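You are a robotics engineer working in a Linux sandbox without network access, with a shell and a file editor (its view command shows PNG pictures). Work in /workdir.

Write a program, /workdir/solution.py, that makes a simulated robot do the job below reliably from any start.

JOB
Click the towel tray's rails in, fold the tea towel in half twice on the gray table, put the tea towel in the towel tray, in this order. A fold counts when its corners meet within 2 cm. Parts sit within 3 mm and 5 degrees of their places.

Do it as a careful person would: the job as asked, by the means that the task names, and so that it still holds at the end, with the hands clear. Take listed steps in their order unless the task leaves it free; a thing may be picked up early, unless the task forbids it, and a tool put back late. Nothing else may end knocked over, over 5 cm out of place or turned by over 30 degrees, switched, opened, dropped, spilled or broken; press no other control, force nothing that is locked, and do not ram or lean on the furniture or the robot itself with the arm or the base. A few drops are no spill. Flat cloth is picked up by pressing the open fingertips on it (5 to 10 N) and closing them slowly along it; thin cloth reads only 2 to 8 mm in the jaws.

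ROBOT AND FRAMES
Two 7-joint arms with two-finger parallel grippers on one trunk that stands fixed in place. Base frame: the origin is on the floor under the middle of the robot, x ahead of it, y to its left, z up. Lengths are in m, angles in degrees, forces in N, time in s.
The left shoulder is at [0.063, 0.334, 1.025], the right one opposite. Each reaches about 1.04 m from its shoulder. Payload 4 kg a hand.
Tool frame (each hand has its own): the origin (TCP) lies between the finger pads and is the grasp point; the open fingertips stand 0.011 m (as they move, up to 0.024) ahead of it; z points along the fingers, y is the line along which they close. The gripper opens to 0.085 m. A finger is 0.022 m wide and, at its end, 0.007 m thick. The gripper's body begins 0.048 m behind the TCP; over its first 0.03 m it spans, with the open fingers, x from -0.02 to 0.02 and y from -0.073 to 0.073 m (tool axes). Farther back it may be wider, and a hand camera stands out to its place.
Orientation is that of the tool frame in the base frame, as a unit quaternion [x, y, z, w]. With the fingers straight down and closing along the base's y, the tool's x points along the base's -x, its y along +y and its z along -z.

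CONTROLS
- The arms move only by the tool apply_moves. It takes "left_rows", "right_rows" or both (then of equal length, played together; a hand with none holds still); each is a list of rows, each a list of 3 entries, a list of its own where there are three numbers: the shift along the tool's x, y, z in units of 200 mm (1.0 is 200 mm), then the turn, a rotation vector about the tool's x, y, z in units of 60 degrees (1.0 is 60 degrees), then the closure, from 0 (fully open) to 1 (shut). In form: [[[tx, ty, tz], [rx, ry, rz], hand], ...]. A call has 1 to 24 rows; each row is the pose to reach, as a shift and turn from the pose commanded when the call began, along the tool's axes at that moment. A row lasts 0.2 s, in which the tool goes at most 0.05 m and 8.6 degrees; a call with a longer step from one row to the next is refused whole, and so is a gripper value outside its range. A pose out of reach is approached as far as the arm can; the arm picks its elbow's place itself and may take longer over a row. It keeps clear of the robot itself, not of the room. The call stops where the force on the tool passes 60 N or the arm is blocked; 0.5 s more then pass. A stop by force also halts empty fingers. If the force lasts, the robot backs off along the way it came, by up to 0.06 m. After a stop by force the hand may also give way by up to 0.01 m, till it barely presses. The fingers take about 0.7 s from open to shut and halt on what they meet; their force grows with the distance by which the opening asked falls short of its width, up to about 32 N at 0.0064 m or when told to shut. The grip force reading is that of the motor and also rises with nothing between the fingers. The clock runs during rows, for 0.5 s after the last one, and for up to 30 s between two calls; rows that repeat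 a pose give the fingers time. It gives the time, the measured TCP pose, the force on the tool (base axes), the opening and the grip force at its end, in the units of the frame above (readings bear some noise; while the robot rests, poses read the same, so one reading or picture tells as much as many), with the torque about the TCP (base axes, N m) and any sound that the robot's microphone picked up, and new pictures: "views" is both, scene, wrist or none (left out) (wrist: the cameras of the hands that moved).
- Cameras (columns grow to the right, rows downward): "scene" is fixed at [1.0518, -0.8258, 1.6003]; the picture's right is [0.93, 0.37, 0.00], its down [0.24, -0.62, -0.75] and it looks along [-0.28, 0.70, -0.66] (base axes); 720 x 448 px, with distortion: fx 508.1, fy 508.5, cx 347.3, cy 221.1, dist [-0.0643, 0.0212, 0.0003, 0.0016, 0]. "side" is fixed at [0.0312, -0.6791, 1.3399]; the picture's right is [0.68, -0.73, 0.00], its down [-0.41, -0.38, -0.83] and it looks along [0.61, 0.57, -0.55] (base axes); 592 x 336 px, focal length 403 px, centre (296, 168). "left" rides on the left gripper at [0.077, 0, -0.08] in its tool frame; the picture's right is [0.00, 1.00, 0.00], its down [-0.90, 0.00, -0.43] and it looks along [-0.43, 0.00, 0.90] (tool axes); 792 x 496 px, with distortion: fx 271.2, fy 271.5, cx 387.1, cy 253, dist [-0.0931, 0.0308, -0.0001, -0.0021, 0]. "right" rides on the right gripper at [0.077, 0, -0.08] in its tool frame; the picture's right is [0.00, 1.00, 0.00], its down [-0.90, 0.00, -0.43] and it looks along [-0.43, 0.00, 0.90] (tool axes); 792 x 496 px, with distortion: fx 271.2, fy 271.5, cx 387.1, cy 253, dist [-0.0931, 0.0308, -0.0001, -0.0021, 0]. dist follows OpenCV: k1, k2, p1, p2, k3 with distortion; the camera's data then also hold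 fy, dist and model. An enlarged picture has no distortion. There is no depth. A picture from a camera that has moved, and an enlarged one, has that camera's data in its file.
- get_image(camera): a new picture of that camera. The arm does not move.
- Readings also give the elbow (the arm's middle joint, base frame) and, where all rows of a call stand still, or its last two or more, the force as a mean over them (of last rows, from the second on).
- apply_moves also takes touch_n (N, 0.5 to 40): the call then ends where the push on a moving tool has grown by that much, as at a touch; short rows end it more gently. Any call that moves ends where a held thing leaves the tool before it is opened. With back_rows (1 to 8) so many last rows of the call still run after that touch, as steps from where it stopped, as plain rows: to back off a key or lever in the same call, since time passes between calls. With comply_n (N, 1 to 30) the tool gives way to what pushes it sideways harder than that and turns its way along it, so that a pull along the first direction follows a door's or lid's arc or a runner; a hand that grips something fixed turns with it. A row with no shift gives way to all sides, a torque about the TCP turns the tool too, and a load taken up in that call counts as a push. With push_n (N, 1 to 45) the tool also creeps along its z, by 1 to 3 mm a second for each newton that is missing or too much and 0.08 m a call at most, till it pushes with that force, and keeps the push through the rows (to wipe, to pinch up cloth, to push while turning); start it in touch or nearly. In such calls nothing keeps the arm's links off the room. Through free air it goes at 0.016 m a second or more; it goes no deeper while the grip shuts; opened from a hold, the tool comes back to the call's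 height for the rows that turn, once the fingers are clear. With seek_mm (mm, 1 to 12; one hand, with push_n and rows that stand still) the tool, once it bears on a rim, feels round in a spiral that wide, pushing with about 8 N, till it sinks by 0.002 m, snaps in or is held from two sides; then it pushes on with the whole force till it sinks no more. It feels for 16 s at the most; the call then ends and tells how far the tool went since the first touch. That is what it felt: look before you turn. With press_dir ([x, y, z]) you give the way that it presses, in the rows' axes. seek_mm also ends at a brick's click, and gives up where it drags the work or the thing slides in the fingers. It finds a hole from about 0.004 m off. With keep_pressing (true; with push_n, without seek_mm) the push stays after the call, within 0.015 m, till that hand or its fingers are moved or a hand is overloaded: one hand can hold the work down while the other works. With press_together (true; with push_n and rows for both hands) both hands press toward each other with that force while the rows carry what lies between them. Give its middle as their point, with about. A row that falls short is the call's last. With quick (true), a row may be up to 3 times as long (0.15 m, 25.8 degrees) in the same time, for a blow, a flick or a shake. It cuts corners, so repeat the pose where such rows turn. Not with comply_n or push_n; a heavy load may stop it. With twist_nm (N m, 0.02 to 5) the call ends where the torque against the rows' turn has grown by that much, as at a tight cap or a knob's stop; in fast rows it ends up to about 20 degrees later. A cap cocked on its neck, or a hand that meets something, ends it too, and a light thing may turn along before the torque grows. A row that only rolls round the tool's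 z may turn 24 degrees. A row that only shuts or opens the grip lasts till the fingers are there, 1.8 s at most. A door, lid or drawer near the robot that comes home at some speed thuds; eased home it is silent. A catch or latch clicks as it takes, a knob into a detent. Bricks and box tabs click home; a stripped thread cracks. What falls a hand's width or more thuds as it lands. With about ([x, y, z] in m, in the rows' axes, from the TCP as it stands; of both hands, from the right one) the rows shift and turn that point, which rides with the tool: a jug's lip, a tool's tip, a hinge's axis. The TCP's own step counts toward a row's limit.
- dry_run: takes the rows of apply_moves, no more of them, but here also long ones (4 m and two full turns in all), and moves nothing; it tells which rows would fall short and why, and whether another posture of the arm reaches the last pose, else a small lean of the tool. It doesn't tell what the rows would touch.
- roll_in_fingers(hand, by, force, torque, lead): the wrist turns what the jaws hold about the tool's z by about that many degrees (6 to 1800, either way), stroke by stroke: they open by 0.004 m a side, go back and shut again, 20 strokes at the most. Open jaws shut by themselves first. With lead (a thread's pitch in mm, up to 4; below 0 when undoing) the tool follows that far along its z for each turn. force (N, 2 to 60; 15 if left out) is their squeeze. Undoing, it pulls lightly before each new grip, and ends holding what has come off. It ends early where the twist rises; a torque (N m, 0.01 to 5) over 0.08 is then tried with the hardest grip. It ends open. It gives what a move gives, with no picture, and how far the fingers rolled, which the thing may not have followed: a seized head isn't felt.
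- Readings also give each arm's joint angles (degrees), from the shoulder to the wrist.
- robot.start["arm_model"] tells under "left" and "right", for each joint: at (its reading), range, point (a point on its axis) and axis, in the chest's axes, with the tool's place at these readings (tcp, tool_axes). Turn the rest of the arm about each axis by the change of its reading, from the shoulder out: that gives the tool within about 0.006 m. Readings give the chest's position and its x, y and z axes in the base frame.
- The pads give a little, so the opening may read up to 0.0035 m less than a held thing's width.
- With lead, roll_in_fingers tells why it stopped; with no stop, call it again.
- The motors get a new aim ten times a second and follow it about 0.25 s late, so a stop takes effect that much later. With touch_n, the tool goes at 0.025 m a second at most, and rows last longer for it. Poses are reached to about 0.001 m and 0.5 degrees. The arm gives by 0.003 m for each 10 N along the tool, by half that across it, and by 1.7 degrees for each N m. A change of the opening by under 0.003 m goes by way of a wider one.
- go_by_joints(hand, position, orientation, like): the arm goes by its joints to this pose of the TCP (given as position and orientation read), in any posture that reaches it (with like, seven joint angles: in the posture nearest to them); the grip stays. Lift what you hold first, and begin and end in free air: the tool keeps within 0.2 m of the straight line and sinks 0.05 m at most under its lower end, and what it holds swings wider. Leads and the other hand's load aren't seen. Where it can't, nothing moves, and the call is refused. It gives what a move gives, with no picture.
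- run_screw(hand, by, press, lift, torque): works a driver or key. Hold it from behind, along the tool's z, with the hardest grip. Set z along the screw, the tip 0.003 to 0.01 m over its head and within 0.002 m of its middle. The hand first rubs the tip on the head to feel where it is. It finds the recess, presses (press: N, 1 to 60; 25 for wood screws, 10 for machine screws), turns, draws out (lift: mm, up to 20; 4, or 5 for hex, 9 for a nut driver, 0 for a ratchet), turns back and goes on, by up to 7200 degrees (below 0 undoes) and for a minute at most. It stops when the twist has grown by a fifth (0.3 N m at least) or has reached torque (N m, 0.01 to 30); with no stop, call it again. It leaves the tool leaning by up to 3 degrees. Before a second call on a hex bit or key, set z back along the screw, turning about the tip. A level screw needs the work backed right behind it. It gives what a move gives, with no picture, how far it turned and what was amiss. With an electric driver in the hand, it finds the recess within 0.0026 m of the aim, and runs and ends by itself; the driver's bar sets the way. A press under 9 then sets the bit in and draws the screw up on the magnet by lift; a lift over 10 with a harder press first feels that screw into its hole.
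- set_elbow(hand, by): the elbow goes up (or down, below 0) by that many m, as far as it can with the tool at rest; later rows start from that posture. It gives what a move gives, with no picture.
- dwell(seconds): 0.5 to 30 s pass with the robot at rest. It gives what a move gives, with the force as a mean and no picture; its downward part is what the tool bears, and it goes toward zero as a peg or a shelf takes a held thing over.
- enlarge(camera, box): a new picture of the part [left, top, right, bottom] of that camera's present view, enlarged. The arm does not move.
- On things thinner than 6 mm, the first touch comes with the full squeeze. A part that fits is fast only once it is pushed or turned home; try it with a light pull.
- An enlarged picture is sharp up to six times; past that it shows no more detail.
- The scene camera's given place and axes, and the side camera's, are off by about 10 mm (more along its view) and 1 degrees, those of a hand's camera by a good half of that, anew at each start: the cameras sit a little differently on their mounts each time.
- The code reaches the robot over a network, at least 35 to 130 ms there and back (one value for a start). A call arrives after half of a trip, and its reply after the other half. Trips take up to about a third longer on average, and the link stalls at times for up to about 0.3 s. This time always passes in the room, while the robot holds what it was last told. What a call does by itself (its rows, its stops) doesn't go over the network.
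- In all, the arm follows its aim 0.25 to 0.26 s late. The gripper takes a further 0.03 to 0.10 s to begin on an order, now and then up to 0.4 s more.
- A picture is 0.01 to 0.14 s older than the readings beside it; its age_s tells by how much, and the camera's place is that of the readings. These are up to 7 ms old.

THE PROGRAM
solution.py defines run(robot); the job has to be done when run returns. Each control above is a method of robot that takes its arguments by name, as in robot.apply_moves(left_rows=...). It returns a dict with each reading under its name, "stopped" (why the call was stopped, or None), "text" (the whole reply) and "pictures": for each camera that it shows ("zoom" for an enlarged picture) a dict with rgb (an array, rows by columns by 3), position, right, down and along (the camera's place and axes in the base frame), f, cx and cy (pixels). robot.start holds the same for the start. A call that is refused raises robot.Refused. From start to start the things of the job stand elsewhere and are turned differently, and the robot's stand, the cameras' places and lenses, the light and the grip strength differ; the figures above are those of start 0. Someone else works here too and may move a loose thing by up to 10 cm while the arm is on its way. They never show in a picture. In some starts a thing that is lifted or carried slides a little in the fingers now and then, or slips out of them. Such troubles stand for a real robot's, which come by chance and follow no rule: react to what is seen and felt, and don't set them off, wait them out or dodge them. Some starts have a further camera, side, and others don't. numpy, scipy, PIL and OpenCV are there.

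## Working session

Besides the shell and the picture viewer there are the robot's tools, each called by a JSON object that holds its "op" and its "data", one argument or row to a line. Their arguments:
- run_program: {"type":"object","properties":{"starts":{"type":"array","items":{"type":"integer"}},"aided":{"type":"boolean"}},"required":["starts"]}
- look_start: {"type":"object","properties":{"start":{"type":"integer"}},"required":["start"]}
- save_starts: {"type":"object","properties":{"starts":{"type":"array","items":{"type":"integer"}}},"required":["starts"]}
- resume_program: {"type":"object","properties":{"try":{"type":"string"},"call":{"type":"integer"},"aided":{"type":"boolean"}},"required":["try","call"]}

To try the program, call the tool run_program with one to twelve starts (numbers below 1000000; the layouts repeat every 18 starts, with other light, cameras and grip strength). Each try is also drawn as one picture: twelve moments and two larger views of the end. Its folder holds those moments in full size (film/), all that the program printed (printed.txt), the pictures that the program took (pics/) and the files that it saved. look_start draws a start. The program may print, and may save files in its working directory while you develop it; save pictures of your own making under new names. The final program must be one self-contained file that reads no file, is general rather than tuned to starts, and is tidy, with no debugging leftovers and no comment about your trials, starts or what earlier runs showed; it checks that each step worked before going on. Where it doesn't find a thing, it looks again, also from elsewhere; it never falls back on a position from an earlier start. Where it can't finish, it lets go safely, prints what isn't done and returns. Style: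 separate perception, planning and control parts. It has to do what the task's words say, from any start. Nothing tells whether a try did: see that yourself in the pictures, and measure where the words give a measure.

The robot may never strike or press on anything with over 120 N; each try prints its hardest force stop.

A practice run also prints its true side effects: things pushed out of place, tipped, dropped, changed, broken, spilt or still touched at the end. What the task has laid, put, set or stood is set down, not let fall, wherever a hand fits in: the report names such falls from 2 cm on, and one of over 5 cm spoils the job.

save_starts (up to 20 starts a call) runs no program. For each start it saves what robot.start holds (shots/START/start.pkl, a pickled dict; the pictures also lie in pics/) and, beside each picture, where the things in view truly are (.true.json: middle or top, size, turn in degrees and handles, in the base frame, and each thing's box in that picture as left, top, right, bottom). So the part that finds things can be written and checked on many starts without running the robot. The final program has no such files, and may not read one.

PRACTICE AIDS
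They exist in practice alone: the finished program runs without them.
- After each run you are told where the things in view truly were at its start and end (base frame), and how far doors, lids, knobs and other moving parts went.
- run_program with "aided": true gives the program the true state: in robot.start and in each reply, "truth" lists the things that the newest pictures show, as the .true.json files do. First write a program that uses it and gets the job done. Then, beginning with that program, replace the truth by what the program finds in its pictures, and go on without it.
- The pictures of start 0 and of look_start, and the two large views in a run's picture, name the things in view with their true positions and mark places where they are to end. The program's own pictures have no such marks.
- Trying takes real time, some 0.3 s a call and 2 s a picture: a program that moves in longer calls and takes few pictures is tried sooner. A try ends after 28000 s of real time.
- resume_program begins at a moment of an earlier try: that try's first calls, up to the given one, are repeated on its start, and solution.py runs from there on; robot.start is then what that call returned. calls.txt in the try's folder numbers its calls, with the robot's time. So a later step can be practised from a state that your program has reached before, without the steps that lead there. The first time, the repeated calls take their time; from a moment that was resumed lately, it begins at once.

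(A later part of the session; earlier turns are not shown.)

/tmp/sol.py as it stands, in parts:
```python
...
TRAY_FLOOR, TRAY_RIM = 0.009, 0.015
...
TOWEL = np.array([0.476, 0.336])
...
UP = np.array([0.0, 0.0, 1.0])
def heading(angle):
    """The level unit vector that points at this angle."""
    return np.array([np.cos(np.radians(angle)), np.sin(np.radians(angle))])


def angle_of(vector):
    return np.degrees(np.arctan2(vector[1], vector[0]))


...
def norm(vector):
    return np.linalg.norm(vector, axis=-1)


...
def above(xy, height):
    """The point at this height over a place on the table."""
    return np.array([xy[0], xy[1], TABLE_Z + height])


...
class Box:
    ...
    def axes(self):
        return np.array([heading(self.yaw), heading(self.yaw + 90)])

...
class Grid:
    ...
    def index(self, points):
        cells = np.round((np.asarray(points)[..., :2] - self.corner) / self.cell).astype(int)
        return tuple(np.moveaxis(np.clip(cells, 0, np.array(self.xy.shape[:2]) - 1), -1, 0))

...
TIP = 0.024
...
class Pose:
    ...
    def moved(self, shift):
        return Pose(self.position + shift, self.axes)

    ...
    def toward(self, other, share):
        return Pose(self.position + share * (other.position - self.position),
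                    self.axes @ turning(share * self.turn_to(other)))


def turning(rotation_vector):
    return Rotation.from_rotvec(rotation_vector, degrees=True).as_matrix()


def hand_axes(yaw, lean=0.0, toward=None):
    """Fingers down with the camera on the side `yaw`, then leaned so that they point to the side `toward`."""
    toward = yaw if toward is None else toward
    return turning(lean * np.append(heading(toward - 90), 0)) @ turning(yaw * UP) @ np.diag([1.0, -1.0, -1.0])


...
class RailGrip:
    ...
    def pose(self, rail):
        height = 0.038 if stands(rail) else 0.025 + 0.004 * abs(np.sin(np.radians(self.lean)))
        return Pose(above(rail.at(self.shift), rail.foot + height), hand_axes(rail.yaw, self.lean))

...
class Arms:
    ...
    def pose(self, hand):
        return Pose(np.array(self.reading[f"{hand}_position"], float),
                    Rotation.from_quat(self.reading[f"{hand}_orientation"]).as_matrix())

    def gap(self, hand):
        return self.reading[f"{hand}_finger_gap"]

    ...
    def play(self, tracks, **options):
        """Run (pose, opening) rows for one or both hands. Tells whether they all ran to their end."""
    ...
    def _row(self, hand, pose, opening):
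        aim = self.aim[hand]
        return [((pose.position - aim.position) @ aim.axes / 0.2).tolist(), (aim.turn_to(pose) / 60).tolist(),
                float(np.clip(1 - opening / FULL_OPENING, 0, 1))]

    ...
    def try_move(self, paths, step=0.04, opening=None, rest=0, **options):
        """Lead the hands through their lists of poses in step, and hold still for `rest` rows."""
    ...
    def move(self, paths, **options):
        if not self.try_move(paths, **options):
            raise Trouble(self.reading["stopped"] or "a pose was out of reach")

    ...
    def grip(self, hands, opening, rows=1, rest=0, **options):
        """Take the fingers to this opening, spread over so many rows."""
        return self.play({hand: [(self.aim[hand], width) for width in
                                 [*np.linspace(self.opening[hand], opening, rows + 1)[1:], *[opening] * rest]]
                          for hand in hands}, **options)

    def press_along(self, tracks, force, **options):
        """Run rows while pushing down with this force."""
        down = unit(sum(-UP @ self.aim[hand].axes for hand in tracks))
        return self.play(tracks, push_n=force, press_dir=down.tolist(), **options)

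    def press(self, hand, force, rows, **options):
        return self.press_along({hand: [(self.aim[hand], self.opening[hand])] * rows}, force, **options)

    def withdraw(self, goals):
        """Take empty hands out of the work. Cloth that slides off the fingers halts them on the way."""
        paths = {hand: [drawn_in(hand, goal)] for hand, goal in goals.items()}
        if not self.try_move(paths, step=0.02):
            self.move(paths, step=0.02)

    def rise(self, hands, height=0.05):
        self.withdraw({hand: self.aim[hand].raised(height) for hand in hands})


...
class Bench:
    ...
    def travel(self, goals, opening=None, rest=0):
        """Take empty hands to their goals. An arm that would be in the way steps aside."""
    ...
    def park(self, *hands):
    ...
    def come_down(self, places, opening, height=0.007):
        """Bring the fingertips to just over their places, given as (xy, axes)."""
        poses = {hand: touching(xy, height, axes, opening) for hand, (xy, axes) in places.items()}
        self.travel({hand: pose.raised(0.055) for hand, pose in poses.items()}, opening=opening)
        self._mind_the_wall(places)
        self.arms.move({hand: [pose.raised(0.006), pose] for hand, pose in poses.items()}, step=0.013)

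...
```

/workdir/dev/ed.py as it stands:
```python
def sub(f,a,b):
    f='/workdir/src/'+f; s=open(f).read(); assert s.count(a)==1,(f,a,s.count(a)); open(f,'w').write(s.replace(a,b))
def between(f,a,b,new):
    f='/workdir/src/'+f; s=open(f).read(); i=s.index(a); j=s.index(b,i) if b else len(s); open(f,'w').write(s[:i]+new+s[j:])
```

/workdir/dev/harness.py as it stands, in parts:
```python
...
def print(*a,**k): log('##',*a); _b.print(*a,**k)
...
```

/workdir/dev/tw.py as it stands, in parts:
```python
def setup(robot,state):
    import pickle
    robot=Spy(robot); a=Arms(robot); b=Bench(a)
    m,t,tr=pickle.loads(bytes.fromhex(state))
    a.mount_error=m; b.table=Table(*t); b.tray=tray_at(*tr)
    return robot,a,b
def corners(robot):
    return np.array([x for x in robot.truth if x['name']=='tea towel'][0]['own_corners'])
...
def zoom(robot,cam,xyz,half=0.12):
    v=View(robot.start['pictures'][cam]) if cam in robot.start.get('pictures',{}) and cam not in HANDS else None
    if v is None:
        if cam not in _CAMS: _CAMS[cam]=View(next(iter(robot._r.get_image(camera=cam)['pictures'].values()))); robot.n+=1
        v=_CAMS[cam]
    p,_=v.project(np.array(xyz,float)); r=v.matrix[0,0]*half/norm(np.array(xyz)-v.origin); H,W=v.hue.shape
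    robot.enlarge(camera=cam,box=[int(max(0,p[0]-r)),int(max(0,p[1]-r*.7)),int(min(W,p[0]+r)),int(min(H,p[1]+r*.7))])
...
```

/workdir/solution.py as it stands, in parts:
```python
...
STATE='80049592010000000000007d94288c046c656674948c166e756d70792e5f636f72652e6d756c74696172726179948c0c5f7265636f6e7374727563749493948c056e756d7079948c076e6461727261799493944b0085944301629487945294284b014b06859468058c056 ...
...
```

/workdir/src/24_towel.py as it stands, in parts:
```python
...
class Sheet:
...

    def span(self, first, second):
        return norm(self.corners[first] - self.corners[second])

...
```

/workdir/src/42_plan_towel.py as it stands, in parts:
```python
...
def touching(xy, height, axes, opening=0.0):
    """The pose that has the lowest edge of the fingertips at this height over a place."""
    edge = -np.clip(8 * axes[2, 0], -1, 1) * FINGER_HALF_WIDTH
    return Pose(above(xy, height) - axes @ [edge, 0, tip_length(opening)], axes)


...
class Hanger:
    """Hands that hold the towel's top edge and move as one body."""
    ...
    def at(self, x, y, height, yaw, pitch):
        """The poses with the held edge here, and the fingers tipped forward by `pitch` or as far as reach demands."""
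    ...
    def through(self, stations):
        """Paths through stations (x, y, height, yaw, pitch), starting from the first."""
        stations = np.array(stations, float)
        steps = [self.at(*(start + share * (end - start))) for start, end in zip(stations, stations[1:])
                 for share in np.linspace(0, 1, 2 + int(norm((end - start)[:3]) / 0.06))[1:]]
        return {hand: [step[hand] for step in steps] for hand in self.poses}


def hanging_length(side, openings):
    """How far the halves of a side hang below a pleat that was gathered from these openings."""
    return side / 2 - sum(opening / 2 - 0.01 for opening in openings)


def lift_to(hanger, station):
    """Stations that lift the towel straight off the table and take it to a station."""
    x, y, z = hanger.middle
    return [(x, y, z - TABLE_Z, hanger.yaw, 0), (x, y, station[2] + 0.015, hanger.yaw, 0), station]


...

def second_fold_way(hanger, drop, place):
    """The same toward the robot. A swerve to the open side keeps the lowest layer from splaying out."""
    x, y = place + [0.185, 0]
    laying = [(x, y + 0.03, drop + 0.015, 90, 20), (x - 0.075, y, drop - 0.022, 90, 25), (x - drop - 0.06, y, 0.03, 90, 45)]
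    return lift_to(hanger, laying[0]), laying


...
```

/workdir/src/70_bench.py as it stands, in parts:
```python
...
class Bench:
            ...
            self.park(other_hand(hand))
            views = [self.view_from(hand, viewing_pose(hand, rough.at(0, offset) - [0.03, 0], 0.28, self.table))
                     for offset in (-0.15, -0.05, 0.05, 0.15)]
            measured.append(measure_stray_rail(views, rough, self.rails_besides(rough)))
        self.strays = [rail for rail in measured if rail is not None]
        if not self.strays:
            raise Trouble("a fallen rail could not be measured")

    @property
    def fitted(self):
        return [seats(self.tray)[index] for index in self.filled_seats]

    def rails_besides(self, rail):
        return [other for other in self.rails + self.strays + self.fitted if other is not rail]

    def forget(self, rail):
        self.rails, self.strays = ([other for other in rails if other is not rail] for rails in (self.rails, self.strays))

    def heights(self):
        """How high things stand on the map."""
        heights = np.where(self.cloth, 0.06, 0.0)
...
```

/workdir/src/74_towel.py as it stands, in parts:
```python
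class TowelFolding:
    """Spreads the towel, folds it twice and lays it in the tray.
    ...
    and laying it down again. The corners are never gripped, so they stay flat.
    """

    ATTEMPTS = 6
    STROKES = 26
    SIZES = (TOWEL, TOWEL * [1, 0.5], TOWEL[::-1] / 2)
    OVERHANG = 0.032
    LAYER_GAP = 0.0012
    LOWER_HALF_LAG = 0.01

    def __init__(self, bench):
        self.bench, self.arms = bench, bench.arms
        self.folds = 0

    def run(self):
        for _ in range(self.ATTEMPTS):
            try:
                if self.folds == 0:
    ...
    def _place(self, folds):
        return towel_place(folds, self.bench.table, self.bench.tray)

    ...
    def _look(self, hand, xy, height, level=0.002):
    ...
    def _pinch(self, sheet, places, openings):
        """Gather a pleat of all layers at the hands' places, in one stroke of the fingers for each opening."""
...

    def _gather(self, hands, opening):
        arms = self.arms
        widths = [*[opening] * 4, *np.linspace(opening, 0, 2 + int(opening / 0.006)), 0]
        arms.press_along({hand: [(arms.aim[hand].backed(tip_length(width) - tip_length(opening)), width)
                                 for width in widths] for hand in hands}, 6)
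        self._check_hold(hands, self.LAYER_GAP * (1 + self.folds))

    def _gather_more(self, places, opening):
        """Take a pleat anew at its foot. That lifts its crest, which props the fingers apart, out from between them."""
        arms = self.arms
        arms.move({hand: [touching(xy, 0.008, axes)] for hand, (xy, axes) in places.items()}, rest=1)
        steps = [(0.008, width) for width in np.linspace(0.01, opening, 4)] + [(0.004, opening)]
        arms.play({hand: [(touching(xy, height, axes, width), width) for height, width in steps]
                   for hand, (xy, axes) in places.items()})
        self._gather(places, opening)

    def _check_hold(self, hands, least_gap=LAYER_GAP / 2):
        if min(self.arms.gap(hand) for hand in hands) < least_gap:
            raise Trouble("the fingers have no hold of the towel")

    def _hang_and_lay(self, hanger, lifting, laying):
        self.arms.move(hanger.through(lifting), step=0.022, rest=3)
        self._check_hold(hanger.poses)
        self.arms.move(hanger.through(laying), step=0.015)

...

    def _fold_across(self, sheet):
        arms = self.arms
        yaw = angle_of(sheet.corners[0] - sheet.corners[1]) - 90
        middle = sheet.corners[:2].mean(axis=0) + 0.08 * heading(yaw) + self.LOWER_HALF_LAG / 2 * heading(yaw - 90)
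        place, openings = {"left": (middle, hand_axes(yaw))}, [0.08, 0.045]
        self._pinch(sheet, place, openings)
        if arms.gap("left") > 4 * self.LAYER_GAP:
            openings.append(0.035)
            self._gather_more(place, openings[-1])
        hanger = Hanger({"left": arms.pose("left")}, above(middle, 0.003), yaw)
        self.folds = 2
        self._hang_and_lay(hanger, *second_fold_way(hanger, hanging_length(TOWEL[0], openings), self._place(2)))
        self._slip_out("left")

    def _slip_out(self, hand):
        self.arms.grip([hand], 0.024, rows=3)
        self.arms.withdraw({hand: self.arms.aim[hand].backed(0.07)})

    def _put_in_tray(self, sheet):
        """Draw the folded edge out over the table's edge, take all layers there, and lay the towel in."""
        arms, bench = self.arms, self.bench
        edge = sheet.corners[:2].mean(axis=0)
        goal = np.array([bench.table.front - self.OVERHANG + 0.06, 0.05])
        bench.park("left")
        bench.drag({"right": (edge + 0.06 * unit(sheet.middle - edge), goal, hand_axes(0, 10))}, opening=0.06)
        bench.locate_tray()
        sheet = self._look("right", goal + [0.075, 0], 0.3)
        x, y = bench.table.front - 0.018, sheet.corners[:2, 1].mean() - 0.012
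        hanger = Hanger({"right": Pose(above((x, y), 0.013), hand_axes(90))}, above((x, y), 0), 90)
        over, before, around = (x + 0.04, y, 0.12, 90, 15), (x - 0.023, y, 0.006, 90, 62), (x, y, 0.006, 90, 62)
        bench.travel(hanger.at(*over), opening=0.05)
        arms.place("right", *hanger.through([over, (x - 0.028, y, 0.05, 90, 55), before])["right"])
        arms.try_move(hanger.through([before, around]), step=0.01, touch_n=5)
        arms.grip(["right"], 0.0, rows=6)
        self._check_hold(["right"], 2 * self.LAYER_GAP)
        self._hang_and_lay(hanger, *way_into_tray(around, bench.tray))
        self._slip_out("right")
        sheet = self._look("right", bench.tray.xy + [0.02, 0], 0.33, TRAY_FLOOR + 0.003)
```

View /workdir/v/m.png

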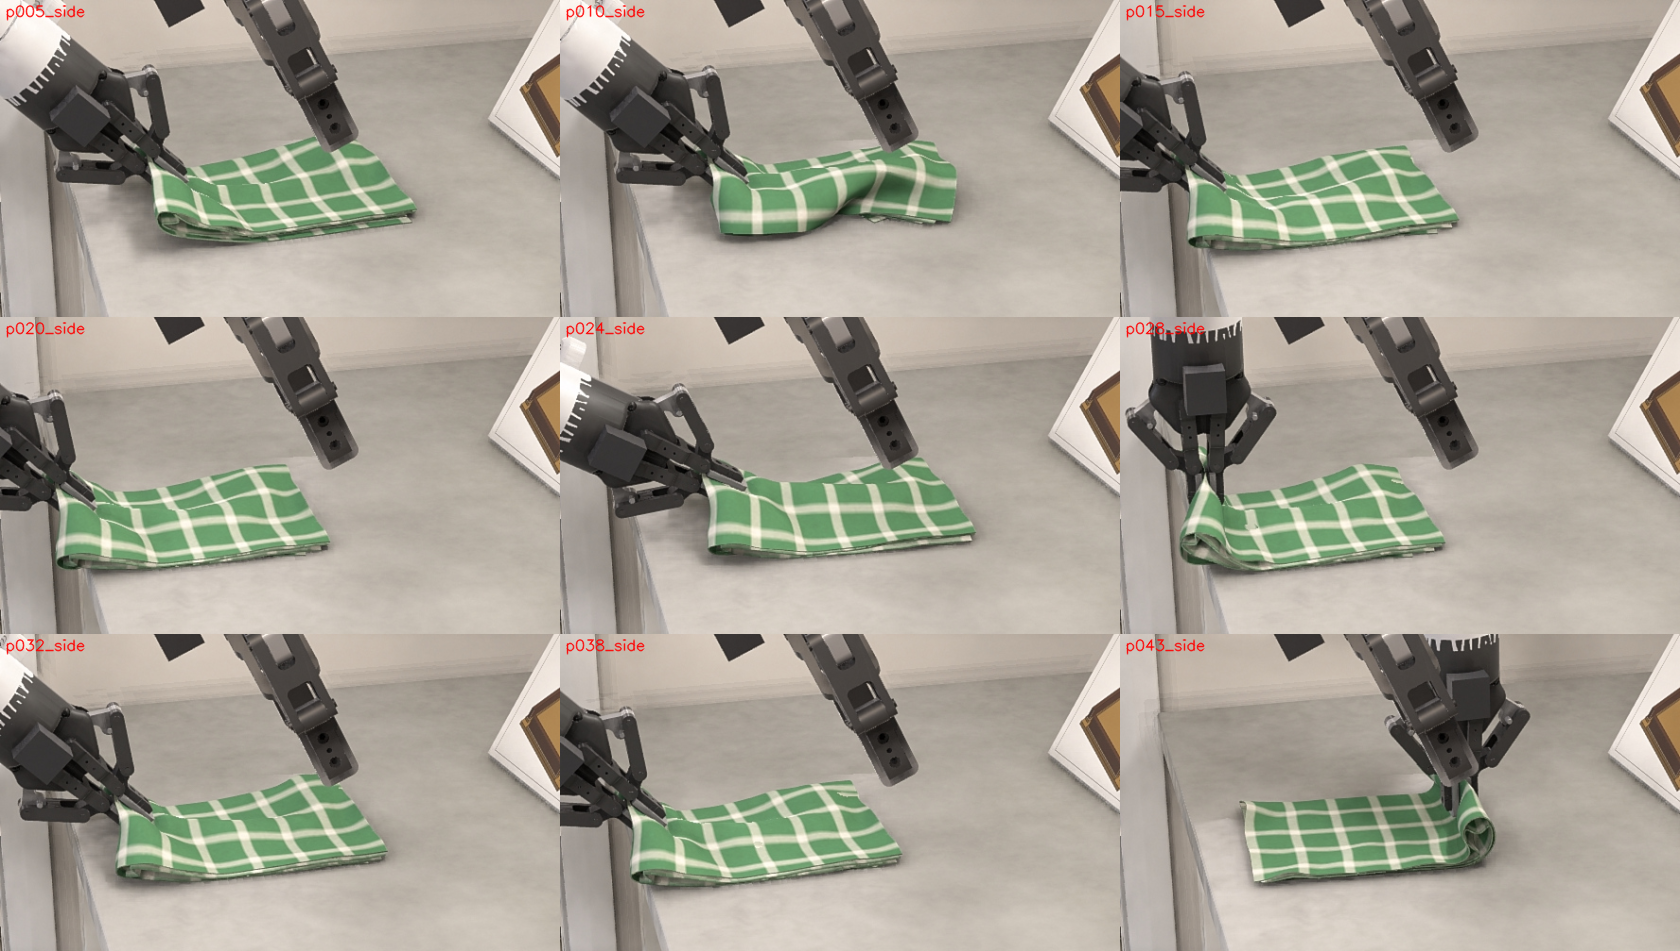

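```bash
cd /workdir && PYTHONPATH=dev python3 - <<'E'
from ed import *
s=open('src/74_towel.py').read()
i=s.index('    def _fold_across')
s=s[:i]+'''    def _fold_across(self, sheet):
        arms = self.arms
        yaw = angle_of(sheet.corners[0] - sheet.corners[1]) - 90
        middle = sheet.corners[:2].mean(axis=0) + 0.08 * heading(yaw)
        place, openings = {"left": (middle, hand_axes(yaw))}, [0.08, 0.045]
        self._pinch(sheet, place, openings)
        if arms.gap("left") > 4 * self.LAYER_GAP:
            openings.append(0.035)
            self._gather_more(place, openings[-1])
        hanger = Hanger({"left": arms.pose("left")}, above(middle, 0.008), yaw)
        self.folds = 2
        self._hang_and_lay(hanger, *second_fold_way(hanger, hanging_length(TOWEL[0], openings), self._place(2), self.bench.table))
        self._slip_out("left")

    def _slip_out(self, hand):
        self.arms.grip([hand], 0.028, rows=3)
        self.arms.withdraw({hand: self.arms.aim[hand].moved([0.02, 0, 0.06])})

    def _slide(self, hand, middle, goal, turn, height=0.009):
        """Press both fingertips on the folded towel, turn it about its middle and shift it to a goal."""
        arms = self.arms
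        self.bench.come_down({hand: (middle, hand_axes(-90 - turn))}, 0.08, height)
        arms.press(hand, 6, rows=4)
        for shift, angle in (((0, 0), turn / 2), ((0, 0), turn / 2), (goal - middle, 0)):
            start = arms.aim[hand]
            end = Pose(start.position + np.append(shift, 0), turning(angle * UP) @ start.axes)
            rows = 2 + int(max(norm(shift) / 0.01, abs(angle) / 7))
            arms.press_along({hand: [(start.toward(end, share), 0.08) for share in np.linspace(0, 1, rows)]}, 6)
        arms.rise([hand])

    def _put_in_tray(self, sheet):
        """Slide the folded edge out over the table's edge, take all layers there, and lay the towel in."""
        arms, bench = self.arms, self.bench
        goal = np.array([bench.table.front - self.OVERHANG + TOWEL[0] / 4, 0.05])
        self._slide("left", sheet.middle, goal, -180 - sheet.yaw)
        bench.park("left")
        sheet = self._look("right", goal + [0.015, 0], 0.3)
        x, y = bench.table.front - 0.018, sheet.corners[:2, 1].mean()
        hanger = Hanger({"right": Pose(above((x, y), 0.013), hand_axes(90))}, above((x, y), 0), 90)
        over, before, around = (x + 0.04, y, 0.12, 90, 15), (x - 0.023, y, 0.006, 90, 62), (x, y, 0.006, 90, 62)
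        bench.travel(hanger.at(*over), opening=0.05)
        arms.place("right", *hanger.through([over, (x - 0.028, y, 0.05, 90, 55), before])["right"])
        arms.try_move(hanger.through([before, around]), step=0.01, touch_n=5)
        arms.grip(["right"], 0.0, rows=6)
        self._check_hold(["right"], 2 * self.LAYER_GAP)
        self._hang_and_lay(hanger, *way_into_tray(around, bench.tray, bench.table))
        self._slip_out("right")
        sheet = self._look("right", bench.tray.xy + [0.02, 0], 0.33, TRAY_FLOOR + 0.003)
'''
open('src/74_towel.py','w').write(s)
sub('74_towel.py','    LOWER_HALF_LAG = 0.01\n','')
sub('74_towel.py','''    def _gather(self, hands, opening):''','''    def _gather(self, places, opening):''')
sub('74_towel.py','''for width in widths] for hand in hands}, 6)
        self._check_hold(hands, self.LAYER_GAP * (1 + self.folds))''','''for width in widths] for hand in places}, 6)
        if self.folds:
            arms.move({hand: [touching(xy, 0.008, axes)] for hand, (xy, axes) in places.items()}, rest=1)
        self._check_hold(places, self.LAYER_GAP * (1 + self.folds))''')
sub('74_towel.py','''        arms.move({hand: [touching(xy, 0.008, axes)] for hand, (xy, axes) in places.items()}, rest=1)
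        steps =''','''        steps =''')
sub('24_towel.py','''    def span(self''','''    @property
    def yaw(self):
        return angle_of(self.corners[2:].sum(axis=0) - self.corners[:2].sum(axis=0))

    def span(self''')
s=open('src/42_plan_towel.py').read()
i=s.index('def second_fold_way')
s=s[:i]+'''def second_fold_way(hanger, drop, place, table):
    """The same for four layers. They splay as they hang; drawn up over the table's edge, they lie close again."""
    x, y = table.front, place[1]
    laying = [(x - 0.045, y, drop + 0.03, 90, 0), (x - 0.045, y, 0.05, 90, 0), (x + 0.025, y, 0.02, 90, 0),
              (place[0] - TOWEL[0] / 4 + drop, y, 0.015, 90, 0)]
    return lift_to(hanger, laying[0]), laying


def way_into_tray(start, tray, table):
    """Stations that take the folded towel off the table's edge, and those that draw it over the near rail into the tray."""
    x, y = start[:2]
    yaw, edge = 90 + tray.yaw, table.front - tray.xy[0]
    laying = [(*tray.at(along), height, yaw, 0) for along, height in (
        (edge - 0.05, 0.07), (-0.13, 0.06), (-0.07, 0.025), (0.088, 0.02))]
    return [start, (x - 0.03, y, 0.14, 90, 25), (x - 0.035, y, 0.26, 90, 0), (*laying[0][:2], 0.26, yaw, 0), laying[0]], laying
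'''
open('src/42_plan_towel.py','w').write(s)
E
cat > dev/t_f2.py <<'E'
def run(robot):
    robot,arms,bench=setup(robot,STATE); t=TowelFolding(bench); t.folds=1; t.ATTEMPTS=1
    def hl(hanger,lifting,laying):
        arms.move(hanger.through(lifting), step=0.022, rest=3); zoom(robot,'scene',above(laying[0],laying[0][2]-0.1),0.2)
        arms.move(hanger.through(laying), step=0.015); zoom(robot,'side',above(laying[-1],0.03)-[0.08,0,0],0.2)
    t._hang_and_lay=hl
    t.run(); zoom(robot,'scene',bench.tray.centre,0.2)
E
./mkt 038_start7 < dev/t_f2.py
```

```text
(no output)
```

{"op": "resume_program", "data": {
  "try": "038_start7",
  "call": 323,
  "aided": true
}}

```text
start 7: the program ran to its end; ended at 791 s after 53 calls; force stops 0; side effects: none; picture: runs/055_start7/film.png
truly, at the start (base frame, m): long rail middle [0.692, 0.395, 0.757], turned -78.0 degrees; long rail middle [0.662, 0.258, 0.757], turned -89.0 degrees; short rail middle [0.65, 0.322, 0.757], turned -174.0 degrees; short rail middle [0.76, -0.23, 0.757], turned 174.0 degrees; tea towel middle [0.745, 0.052, 0.76], its own corners [[0.643, 0.146, 0.741], [0.667, -0.015, 0.741], [0.865, -0.029, 0.741], [0.807, 0.194, 0.741]], 25% lying open; gray table top [0.845, -0.075, 0.74], turned -90.0 degrees; towel tray top [0.71, -0.45, 0.749], turned -90.0 degrees; door lever middle [0.339, 0.522, 1.021], turned to -0.0 degrees (shut 0.0, open 40.0); towel tray middle [0.71, -0.45, 0.747], turned -90.0 degrees
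truly, at the end (base frame, m): long rail middle [0.709, -0.323, 0.766], turned -90.0 degrees; long rail middle [0.709, -0.573, 0.766], turned -90.0 degrees; short rail middle [0.859, -0.447, 0.766], turned -90.0 degrees; short rail middle [0.559, -0.448, 0.766], turned 90.0 degrees; tea towel middle [0.664, -0.447, 0.758], its own corners [[0.592, -0.359, 0.75], [0.584, -0.376, 0.75], [0.519, -0.396, 0.748], [0.529, -0.551, 0.749]], 30% lying open; gray table top [0.845, -0.075, 0.74], turned -90.0 degrees; towel tray top [0.709, -0.448, 0.749], turned -90.0 degrees; towel tray middle [0.709, -0.448, 0.747], turned -90.0 degrees; door lever middle [0.339, 0.522, 1.021], turned to -0.0 degrees (shut 0.0, open 40.0)
truly, parts that move: door lever turns from 0 (shut) to 40 (open) degrees: -0 at the start, -0 to -0 on the way, -0 at the end
```

```bash
cd /workdir && ./tws $(ls runs | tail -1); ./last 4 480 16
```

```text
055_start7 
  p2 f1 [0.485 0.475 0.172 0.175 0.51  0.51 ] rag 0.009 gap 8 m0.93 
  p25 f2 [0.176 0.17  0.24  0.232 0.299 0.286] rag 0.005 gap 7 [[1,0],[0,0],[1,-2],[4,5]] 
  p35 f2 [0.171 0.176 0.225 0.226 0.286 0.282] rag 0.004 gap 8 [[-1,-1],[0,0],[-1,2],[-3,-6]] 
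  p52 f2 [0.208 0.125 0.258 0.288 0.291 0.338] rag 0.026 gap 202 [[8,17],[0,0],[-65,-20],[-55,-175]]  
```

View /workdir/v/m.png

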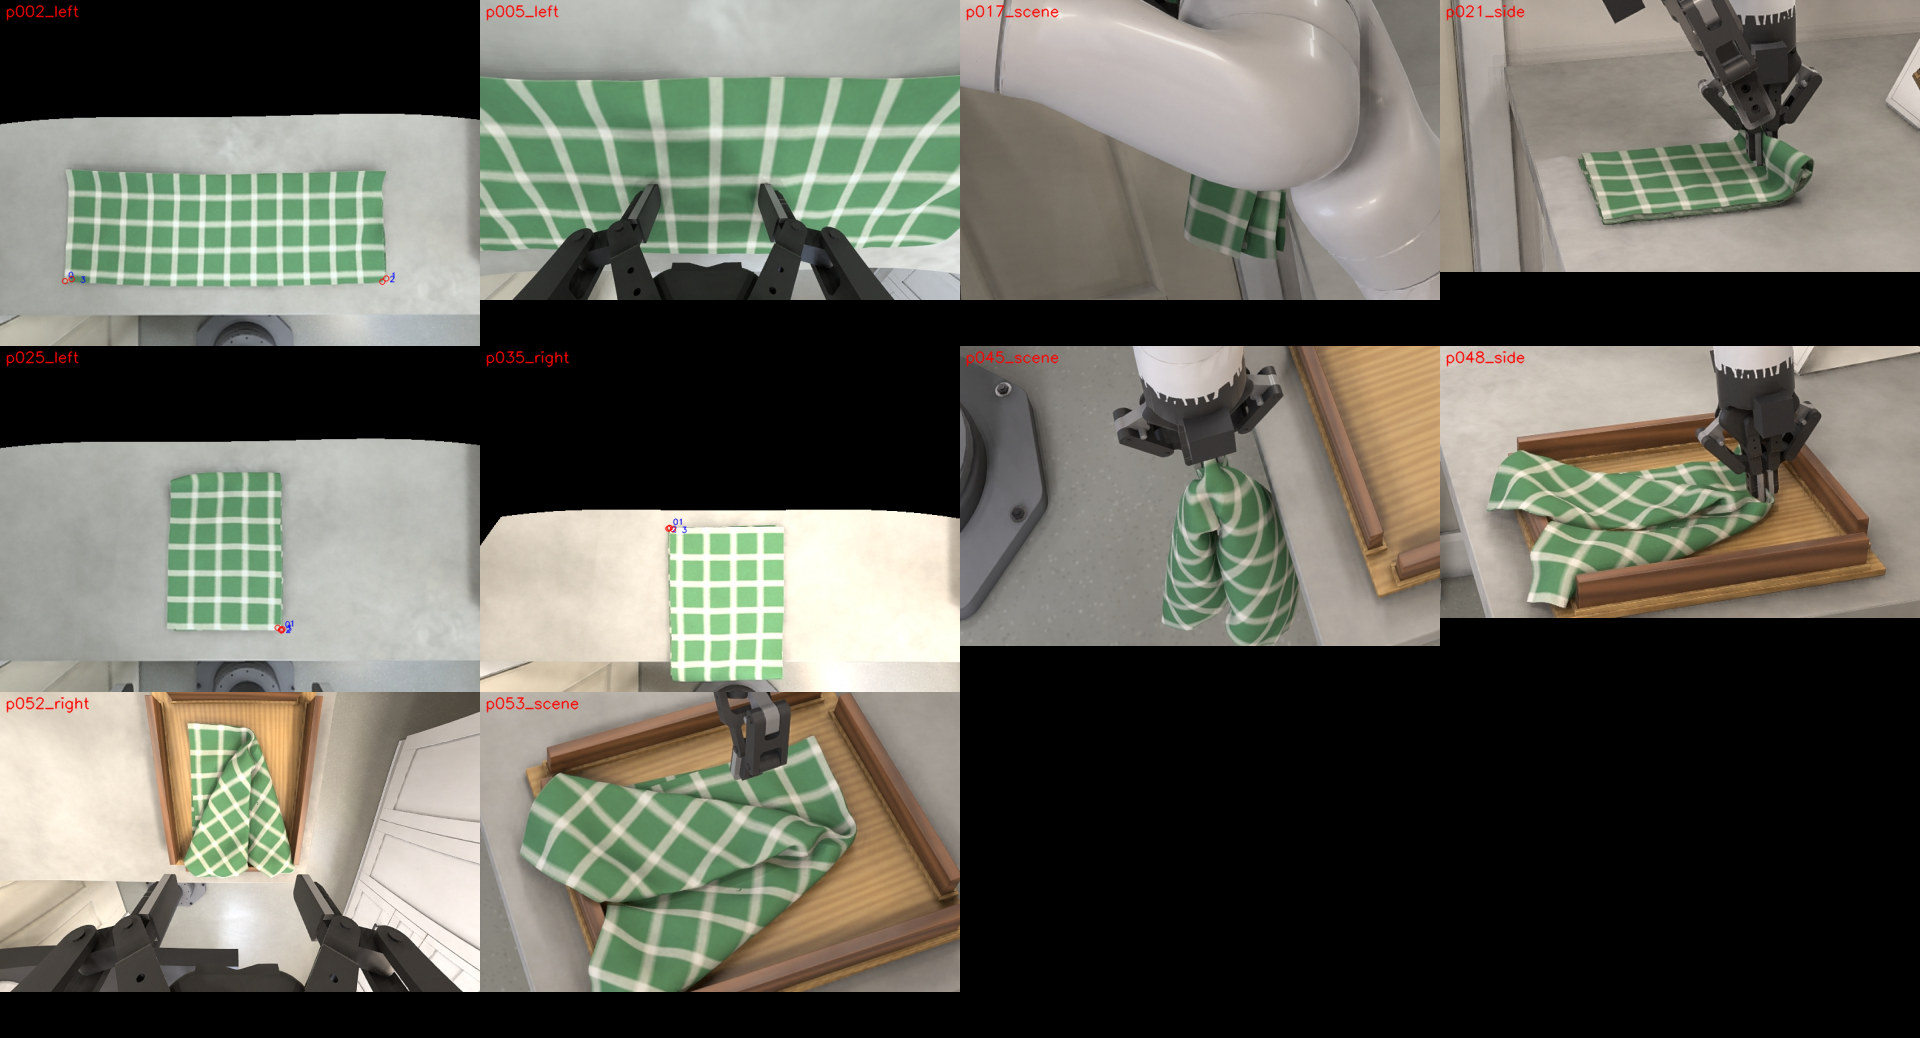

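```bash
cd /workdir && sed -n '7,14p;38,52p' runs/055_start7/log.txt | cut -c1-130; tail -22 runs/055_start7/calls.txt | tr '\n' ';'
```

```text
match 5318 0.9341857841293719
6 t=671/39 {'push_n': 6} L [0.6242,0.0807,0.7664] F[-0.4,-0.5,7.1] g0.0072 J[30,57,14,66,-15,57,-14] ['hardest press of base, trun
7 t=673/43  L [0.6221,0.0827,0.7713] F[0.4,-0.8,1.0] g0.0035 J[30,57,14,67,-14,57,-14] ['hardest press of base, trunk or arm so fa
8 t=675/48  L [0.6223,0.0832,0.764] F[0.2,-0.5,1.0] g0.0456 J[30,57,14,67,-15,56,-14] ['hardest press of base, trunk or arm so far
9 t=679/58 {'push_n': 6} L [0.6231,0.0808,0.7664] F[-0.9,-0.1,6.0] g0.01 J[30,57,14,67,-15,56,-14] ['hardest press of base, trunk 
10 t=680/60  L [0.6227,0.0834,0.7696] F[-0.1,0.2,0.2] g0.0089 J[30,57,15,66,-14,57,-14] ['hardest press of base, trunk or arm so f
11 t=682/65  L [0.6222,0.0834,0.7651] F[0.2,0.6,1.9] g0.0357 J[30,57,15,67,-14,57,-14] ['hardest press of base, trunk or arm so fa
12 t=691/88 {'push_n': 6} L [0.6233,0.0827,0.7661] F[-1.0,0.9,5.6] g0.0078 J[30,58,14,66,-14,57,-14] ['hardest press of base, trun
36 t=749/205  R [0.5141,0.0511,0.872] F[-0.1,-0.4,-0.1] g0.0504 J[32,42,-22,82,34,51,21] ['hardest press of base, trunk or arm so 
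37 t=752/207  R [0.4434,0.051,0.7514] F[0.2,0.0,0.5] g0.0504 J[86,65,17,113,101,45,-90] ['hardest press of base, trunk or arm so f
38 t=753/207  R [0.4433,0.051,0.7525] F[0.2,-0.3,-0.7] g0.0504 J[86,65,17,113,100,45,-90] ['hardest press of base, trunk or arm so
39 t=754/208  R [0.4435,0.052,0.7528] F[0.4,-0.1,-0.5] g0.0504 J[86,65,17,112,100,45,-90] ['hardest press of base, trunk or arm so
40 t=756/208 {'touch_n': 5} R [0.467,0.0516,0.7521] F[0.6,-0.2,0.1] g0.0504 J[83,65,18,111,102,44,-88] ['hardest press of base, tr
41 t=763/224  R [0.467,0.052,0.7521] F[0.5,-0.4,-0.9] g0.0109 J[83,65,18,111,102,44,-88] ['hardest press of base, trunk or arm so 
42 t=768/239  R [0.4435,-0.114,1.0129] F[0.1,-0.2,-0.8] g0.0109 J[8,22,-30,87,12,73,49] ['hardest press of base, trunk or arm so f
43 t=774/249  R [0.4453,-0.4486,0.919] F[0.6,-0.9,-0.4] g0.0109 J[-31,22,-19,105,9,53,98] ['hardest press of base, trunk or arm so
44 t=776/253  R [0.446,-0.4497,0.8241] F[0.5,0.4,-1.0] g0.0109 J[-28,32,-15,111,14,37,93] ['hardest press of base, trunk or arm so
45 enlarge scene towel [[0.468, -0.424, 0.581], [0.441, -0.409, 0.567], [0.386, -0.458, 0.484], [0.494, -0.515, 0.501]] open 0.1 t
46 t=782/272  R [0.7577,-0.4505,0.779] F[-1.8,0.0,4.9] g0.0025 J[-13,70,-14,34,13,73,95] ['hardest press of base, trunk or arm so 
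47 t=783/276  R [0.7959,-0.4507,0.7786] F[-1.8,1.1,7.4] g0.0025 J[-13,72,-14,32,13,68,95] ['hardest press of base, trunk or arm so
48 enlarge side towel [[0.591, -0.359, 0.75], [0.584, -0.376, 0.75], [0.52, -0.395, 0.746], [0.528, -0.553, 0.749]] open 0.3 top 0
49 t=785/282  R [0.7955,-0.4509,0.7793] F[-0.3,0.2,-0.5] g0.0282 J[-13,72,-14,32,13,68,95] ['hardest press of base, trunk or arm s
50 t=787/284  R [0.8054,-0.4484,0.8319] F[-0.5,0.5,-0.9] g0.0282 J[-12,72,-14,21,13,78,96] ['hardest press of base, trunk or arm s
355 736.7 s apply_moves;356 740.3 s apply_moves;357 744.5 s apply_moves;358 744.5 s get_image;359 748.6 s apply_moves;360 751.9 s apply_moves;361 752.9 s apply_moves;362 753.8 s apply_moves;363 755.5 s apply_moves;364 762.9 s apply_moves;365 768.3 s apply_moves;366 773.7 s apply_moves;367 776.1 s apply_moves;368 776.1 s enlarge;369 781.5 s apply_moves;370 782.7 s apply_moves;371 782.8 s enlarge;372 785.4 s apply_moves;373 786.8 s apply_moves;374 790.8 s apply_moves;375 790.9 s get_image;376 791.1 s enlarge;
```

```bash
cd /workdir && sed -n '15,24p' runs/055_start7/log.txt | cut -c1-170; grep -h "touch_n': 5} R \[0.4[5-7]" -A1 runs/0[345]*/log.txt | grep -v touch_n | grep -o "g0[.0-9]*" | tr '\n' ' '
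```

```text
13 t=692/92  L [0.622,0.082,0.7707] F[0.1,-0.1,0.4] g0.0034 J[30,57,14,67,-14,57,-14] ['hardest press of base, trunk or arm so far: 60 N']
14 t=698/107  L [0.4499,0.0786,0.9784] F[-0.4,-0.8,0.4] g0.0034 J[58,27,38,89,-17,70,-106] ['hardest press of base, trunk or arm so far: 60 N']
15 t=699/109  L [0.4499,0.0785,0.978] F[-0.5,0.7,-1.1] g0.0034 J[58,27,38,89,-17,70,-106] ['hardest press of base, trunk or arm so far: 60 N']
17 enlarge scene towel [[0.436, 0.025, 0.764], [0.478, 0.033, 0.754], [0.469, 0.026, 0.752], [0.445, 0.035, 0.765]] open 0.06 top 0.996 
18 t=704/128  L [0.5964,0.0796,0.7792] F[-0.8,0.0,2.4] g0.0034 J[39,56,30,73,-29,58,-95] ['hardest press of base, trunk or arm so far: 60 N']
19 t=707/137  L [0.7234,0.0808,0.7772] F[-0.6,0.3,4.4] g0.0034 J[28,71,30,35,-29,75,-100] ['hardest press of base, trunk or arm so far: 60 N']
21 enlarge side towel [[0.545, -0.001, 0.746], [0.545, -0.001, 0.741], [0.546, -0.003, 0.742], [0.548, 0.004, 0.744]] open 0.21 top 0.795 
22 t=714/153  L [0.723,0.0792,0.7758] F[-0.9,-0.1,0.0] g0.028 J[28,71,30,35,-29,75,-100] ['hardest press of base, trunk or arm so far: 60 N']
23 t=715/156  L [0.7341,0.083,0.8353] F[-0.4,1.2,1.0] g0.028 J[26,70,30,25,-28,85,-103] ['hardest press of base, trunk or arm so far: 60 N']
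24 t=719/158  L [0.6035,0.0797,0.9835] F[0.1,-0.5,-0.8] g0.0852 J[33,40,17,60,-9,76,-18] | R [0.5804,-0.4196,1.0403] F[0.7,-0.7,-0.3] g0.0852 J[-16,14,-4,95,-6,45,16] ['h
g0.0041 g0.0035 g0.0075 g0.0045 g0.004 g0.0048 g0.0043 g0.0032 g0.0049 g0.0047 g0.0073 g0.0109 
```

```bash
cd /workdir && cat > dev/t_eg.py <<'E'
class EG:
    def __init__(s,robot,y=0.052):
        s.robot,s.arms,s.bench=setup(robot,STATE); s.t=TowelFolding(s.bench); s.t.folds=2
        s.x,s.y=s.bench.table.front-0.018,y
        s.h=Hanger({"right": Pose(above((s.x, y), 0.013), hand_axes(90))}, above((s.x, y), 0), 90)
    def st(s,dx,z,p): return (s.x+dx,s.y,z,90,p)
    def come(s):
        s.bench.travel(s.h.at(*s.st(0.04,0.12,15)),opening=0.05)
        s.arms.place('right',*s.h.through([s.st(0.04,0.12,15),s.st(-0.045,0.05,55)])['right'])
    def go(s,*sts,**k): s.arms.move({'right':[s.h.at(*s.st(*q))['right'] for q in sts]},**{'step':0.01,**k})
    def shut(s,tag,end=None,op=0.05):
        a=s.arms; p=a.aim['right']; q=p if end is None else s.h.at(*s.st(*end))['right']
        a.play({'right':[(p.toward(q,f),op*(1-f)) for f in np.linspace(0,1,7)[1:]]})
        _b.print(tag,a.gap('right')); s.pic()
    def pic(s): zoom(s.robot,'side',above((s.x,s.y-0.02),0.0),0.09)
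    def open(s,op=0.05): s.arms.grip(['right'],op,rows=3)
    def grab(s,z,p,end=None):
        s.go((-0.03,z,p),(0,z,p)); s.shut(f'z{z} p{p} {end}',end); s.open(); s.go((-0.03,z,p))
E
(cat dev/t_eg.py; cat <<'E'
def run(robot):
    e=EG(robot); e.come(); e.pic()
    e.grab(-0.004,62); e.grab(0.006,62); e.grab(0.016,62); e.grab(0.006,70); e.grab(0.006,62,(0.005,0.025,40)); e.grab(0.006,62)
E
) | ./mkt 038_start7
```

```text
(no output)
```

{"op": "resume_program", "data": {
  "try": "055_start7",
  "call": 358,
  "aided": true
}}

```text
start 7: the program ran to its end; ended at 811 s after 36 calls; force stops 0; side effects: none; picture: runs/056_start7/film.png
truly, at the start (base frame, m): long rail middle [0.692, 0.395, 0.757], turned -78.0 degrees; long rail middle [0.662, 0.258, 0.757], turned -89.0 degrees; short rail middle [0.65, 0.322, 0.757], turned -174.0 degrees; short rail middle [0.76, -0.23, 0.757], turned 174.0 degrees; tea towel middle [0.745, 0.052, 0.76], its own corners [[0.643, 0.146, 0.741], [0.667, -0.015, 0.741], [0.865, -0.029, 0.741], [0.807, 0.194, 0.741]], 25% lying open; gray table top [0.845, -0.075, 0.74], turned -90.0 degrees; towel tray top [0.71, -0.45, 0.749], turned -90.0 degrees; door lever middle [0.339, 0.522, 1.021], turned to -0.0 degrees (shut 0.0, open 40.0); towel tray middle [0.71, -0.45, 0.747], turned -90.0 degrees
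truly, at the end (base frame, m): long rail middle [0.709, -0.323, 0.766], turned -90.0 degrees; long rail middle [0.709, -0.573, 0.766], turned -90.0 degrees; short rail middle [0.859, -0.447, 0.766], turned -90.0 degrees; short rail middle [0.559, -0.448, 0.766], turned 90.0 degrees; tea towel middle [0.567, 0.054, 0.739], its own corners [[0.668, 0.133, 0.746], [0.684, 0.134, 0.741], [0.683, 0.136, 0.743], [0.675, 0.127, 0.744]], 23% lying open; gray table top [0.845, -0.075, 0.74], turned -90.0 degrees; towel tray top [0.709, -0.448, 0.749], turned -90.0 degrees; door lever middle [0.339, 0.522, 1.021], turned to -0.0 degrees (shut 0.0, open 40.0)
truly, parts that move: door lever turns from 0 (shut) to 40 (open) degrees: -0 at the start, -0 to -0 on the way, -0 at the end
z-0.004 p62 None 0.0042
z0.006 p62 None 0.0042
z0.016 p62 None 0.0012
z0.006 p70 None 0.0034
z0.006 p62 (0.005, 0.025, 40) 0.0021
z0.006 p62 None 0.0035
```

```bash
cd /workdir && ./last 4 480 7
```

```text
(no output)
```

View /workdir/v/m.png

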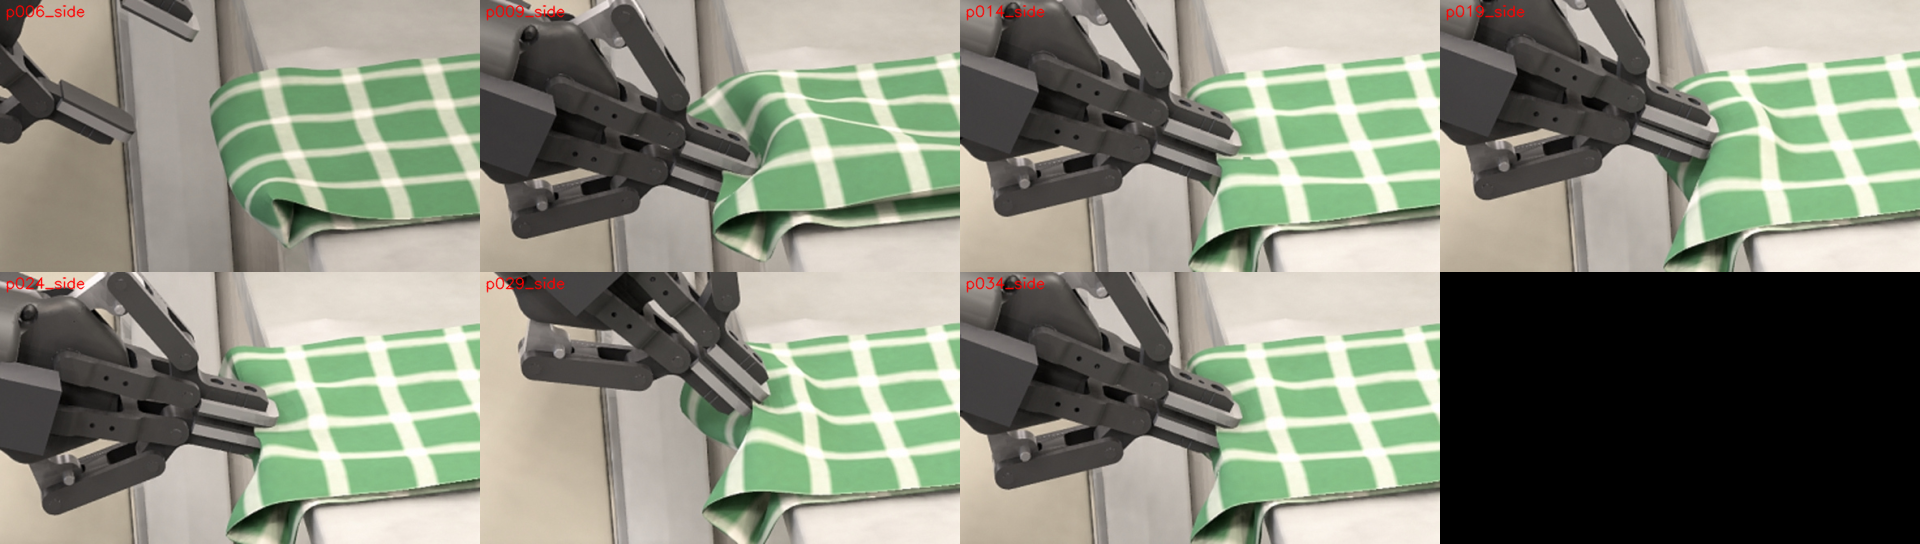

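```bash
cd /workdir && (cat dev/t_eg.py; cat <<'E'
def ep(x,y,z,pitch,skew):
    ax=turning(np.array([0,-pitch,0.]))@turning(np.array([skew,0,0.]))@hand_axes(90)
    return Pose(above((x,y),z)-ax@[0,0,TIP],ax)
def run(robot):
    e=EG(robot); a=e.arms; e.bench.park('right'); x=e.bench.table.front-0.003
    for y in (-0.1,0.05,0.15):
      for skew in (0,25,45):
        out=[]
        for pitch in (80,90,100,115):
            ps=[ep(x+0.03,y,0.12,15,0),ep(x-0.02,y,0.06,55,skew),ep(x-0.02,y,0.02,pitch,skew),ep(x,y,0,pitch,skew)]
            r=robot.dry_run(right_rows=[a._row('right',p,0.05) for p in ps])['text']
            out.append(r[:70].replace('\n',' '))
        _b.print(y,skew,ps[-1].axes[:,2].round(2),out)
E
) | ./mkt 038_start7
```

```text
(no output)
```

{"op": "resume_program", "data": {
  "try": "055_start7",
  "call": 358,
  "aided": true
}}

```text
start 7: the program ran to its end; ended at 751 s after 37 calls; force stops 0; side effects: none; picture: runs/057_start7/film.png
truly, at the start (base frame, m): long rail middle [0.692, 0.395, 0.757], turned -78.0 degrees; long rail middle [0.662, 0.258, 0.757], turned -89.0 degrees; short rail middle [0.65, 0.322, 0.757], turned -174.0 degrees; short rail middle [0.76, -0.23, 0.757], turned 174.0 degrees; tea towel middle [0.745, 0.052, 0.76], its own corners [[0.643, 0.146, 0.741], [0.667, -0.015, 0.741], [0.865, -0.029, 0.741], [0.807, 0.194, 0.741]], 25% lying open; gray table top [0.845, -0.075, 0.74], turned -90.0 degrees; towel tray top [0.71, -0.45, 0.749], turned -90.0 degrees; door lever middle [0.339, 0.522, 1.021], turned to -0.0 degrees (shut 0.0, open 40.0); towel tray middle [0.71, -0.45, 0.747], turned -90.0 degrees
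truly, at the end (base frame, m): long rail middle [0.709, -0.323, 0.766], turned -90.0 degrees; long rail middle [0.709, -0.573, 0.766], turned -90.0 degrees; short rail middle [0.859, -0.447, 0.766], turned -90.0 degrees; short rail middle [0.559, -0.448, 0.766], turned 90.0 degrees; tea towel middle [0.584, 0.054, 0.742], its own corners [[0.696, 0.135, 0.746], [0.697, 0.136, 0.741], [0.696, 0.138, 0.743], [0.694, 0.13, 0.744]], 26% lying open; gray table top [0.845, -0.075, 0.74], turned -90.0 degrees; towel tray top [0.709, -0.448, 0.749], turned -90.0 degrees; door lever middle [0.339, 0.522, 1.021], turned to -0.0 degrees (shut 0.0, open 40.0); towel tray middle [0.709, -0.448, 0.747], turned -90.0 degrees
truly, parts that move: door lever turns from 0 (shut) to 40 (open) degrees: -0 at the start, -0 to -0 on the way, -0 at the end
-0.1 0 [0.91 0.   0.42] ['every row is in reach', 'right hand would fall short: row 3, 4 (row 3: the arm would meet the r', 'right hand would fall short: row 3, 4 (row 3: the arm would meet the r', 'right hand would fall short: row 3, 4 (row 3: the arm would meet the r']
-0.1 25 [0.82 0.42 0.38] ['right hand would fall short: row 2, 3, 4 (row 2: joint 4 at its end (1', 'right hand would fall short: row 2, 3, 4 (row 2: joint 4 at its end (1', 'right hand would fall short: row 2, 3, 4 (row 2: joint 4 at its end (1', 'right hand would fall short: row 2, 3, 4 (row 2: joint 4 at its end (1']
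-0.1 45 [0.64 0.71 0.3 ] ['right hand would fall short: row 3, 4 (row 3: joint 2, 4, 5 at its end', 'right hand would fall short: row 3, 4 (row 3: joint 2, 4, 5 at its end', 'right hand would fall short: row 3, 4 (row 3: joint 2, 4, 5 at its end', 'right hand would fall short: row 3, 4 (row 3: joint 2, 4, 5 at its end']
0.05 0 [0.91 0.   0.42] ['every row is in reach', 'right hand would fall short: row 3, 4 (row 3: the arm would meet the r', 'right hand would fall short: row 3, 4 (row 3: the arm would meet the r', 'right hand would fall short: row 3, 4 (row 3: the arm would meet the r']
0.05 25 [0.82 0.42 0.38] ['every row is in reach', 'right hand would fall short: row 3, 4 (row 3: the arm would meet the r', 'right hand would fall short: row 3, 4 (row 3: the arm would meet the r', 'right hand would fall short: row 3, 4 (row 3: the arm would meet the r']
0.05 45 [0.64 0.71 0.3 ] ['every row is in reach', 'every row is in reach', 'every row is in reach', 'every row is in reach']
0.15 0 [0.91 0.   0.42] ['every row is in reach', 'right hand would fall short: row 3, 4 (row 3: the arm would meet the r', 'right hand would fall short: row 3, 4 (row 3: the arm would meet the r', 'right hand would fall short: row 3, 4 (row 3: the arm would meet the r']
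0.15 25 [0.82 0.42 0.38] ['every row is in reach', 'right hand would fall short: row 3, 4 (row 3: the arm would meet the r', 'right hand would fall short: row 3, 4 (row 3: the arm would meet the r', 'right hand would fall short: row 3, 4 (row 3: the arm would meet the r']
0.15 45 [0.64 0.71 0.3 ] ['every row is in reach', 'every row is in reach', 'every row is in reach', 'every row is in reach']
```

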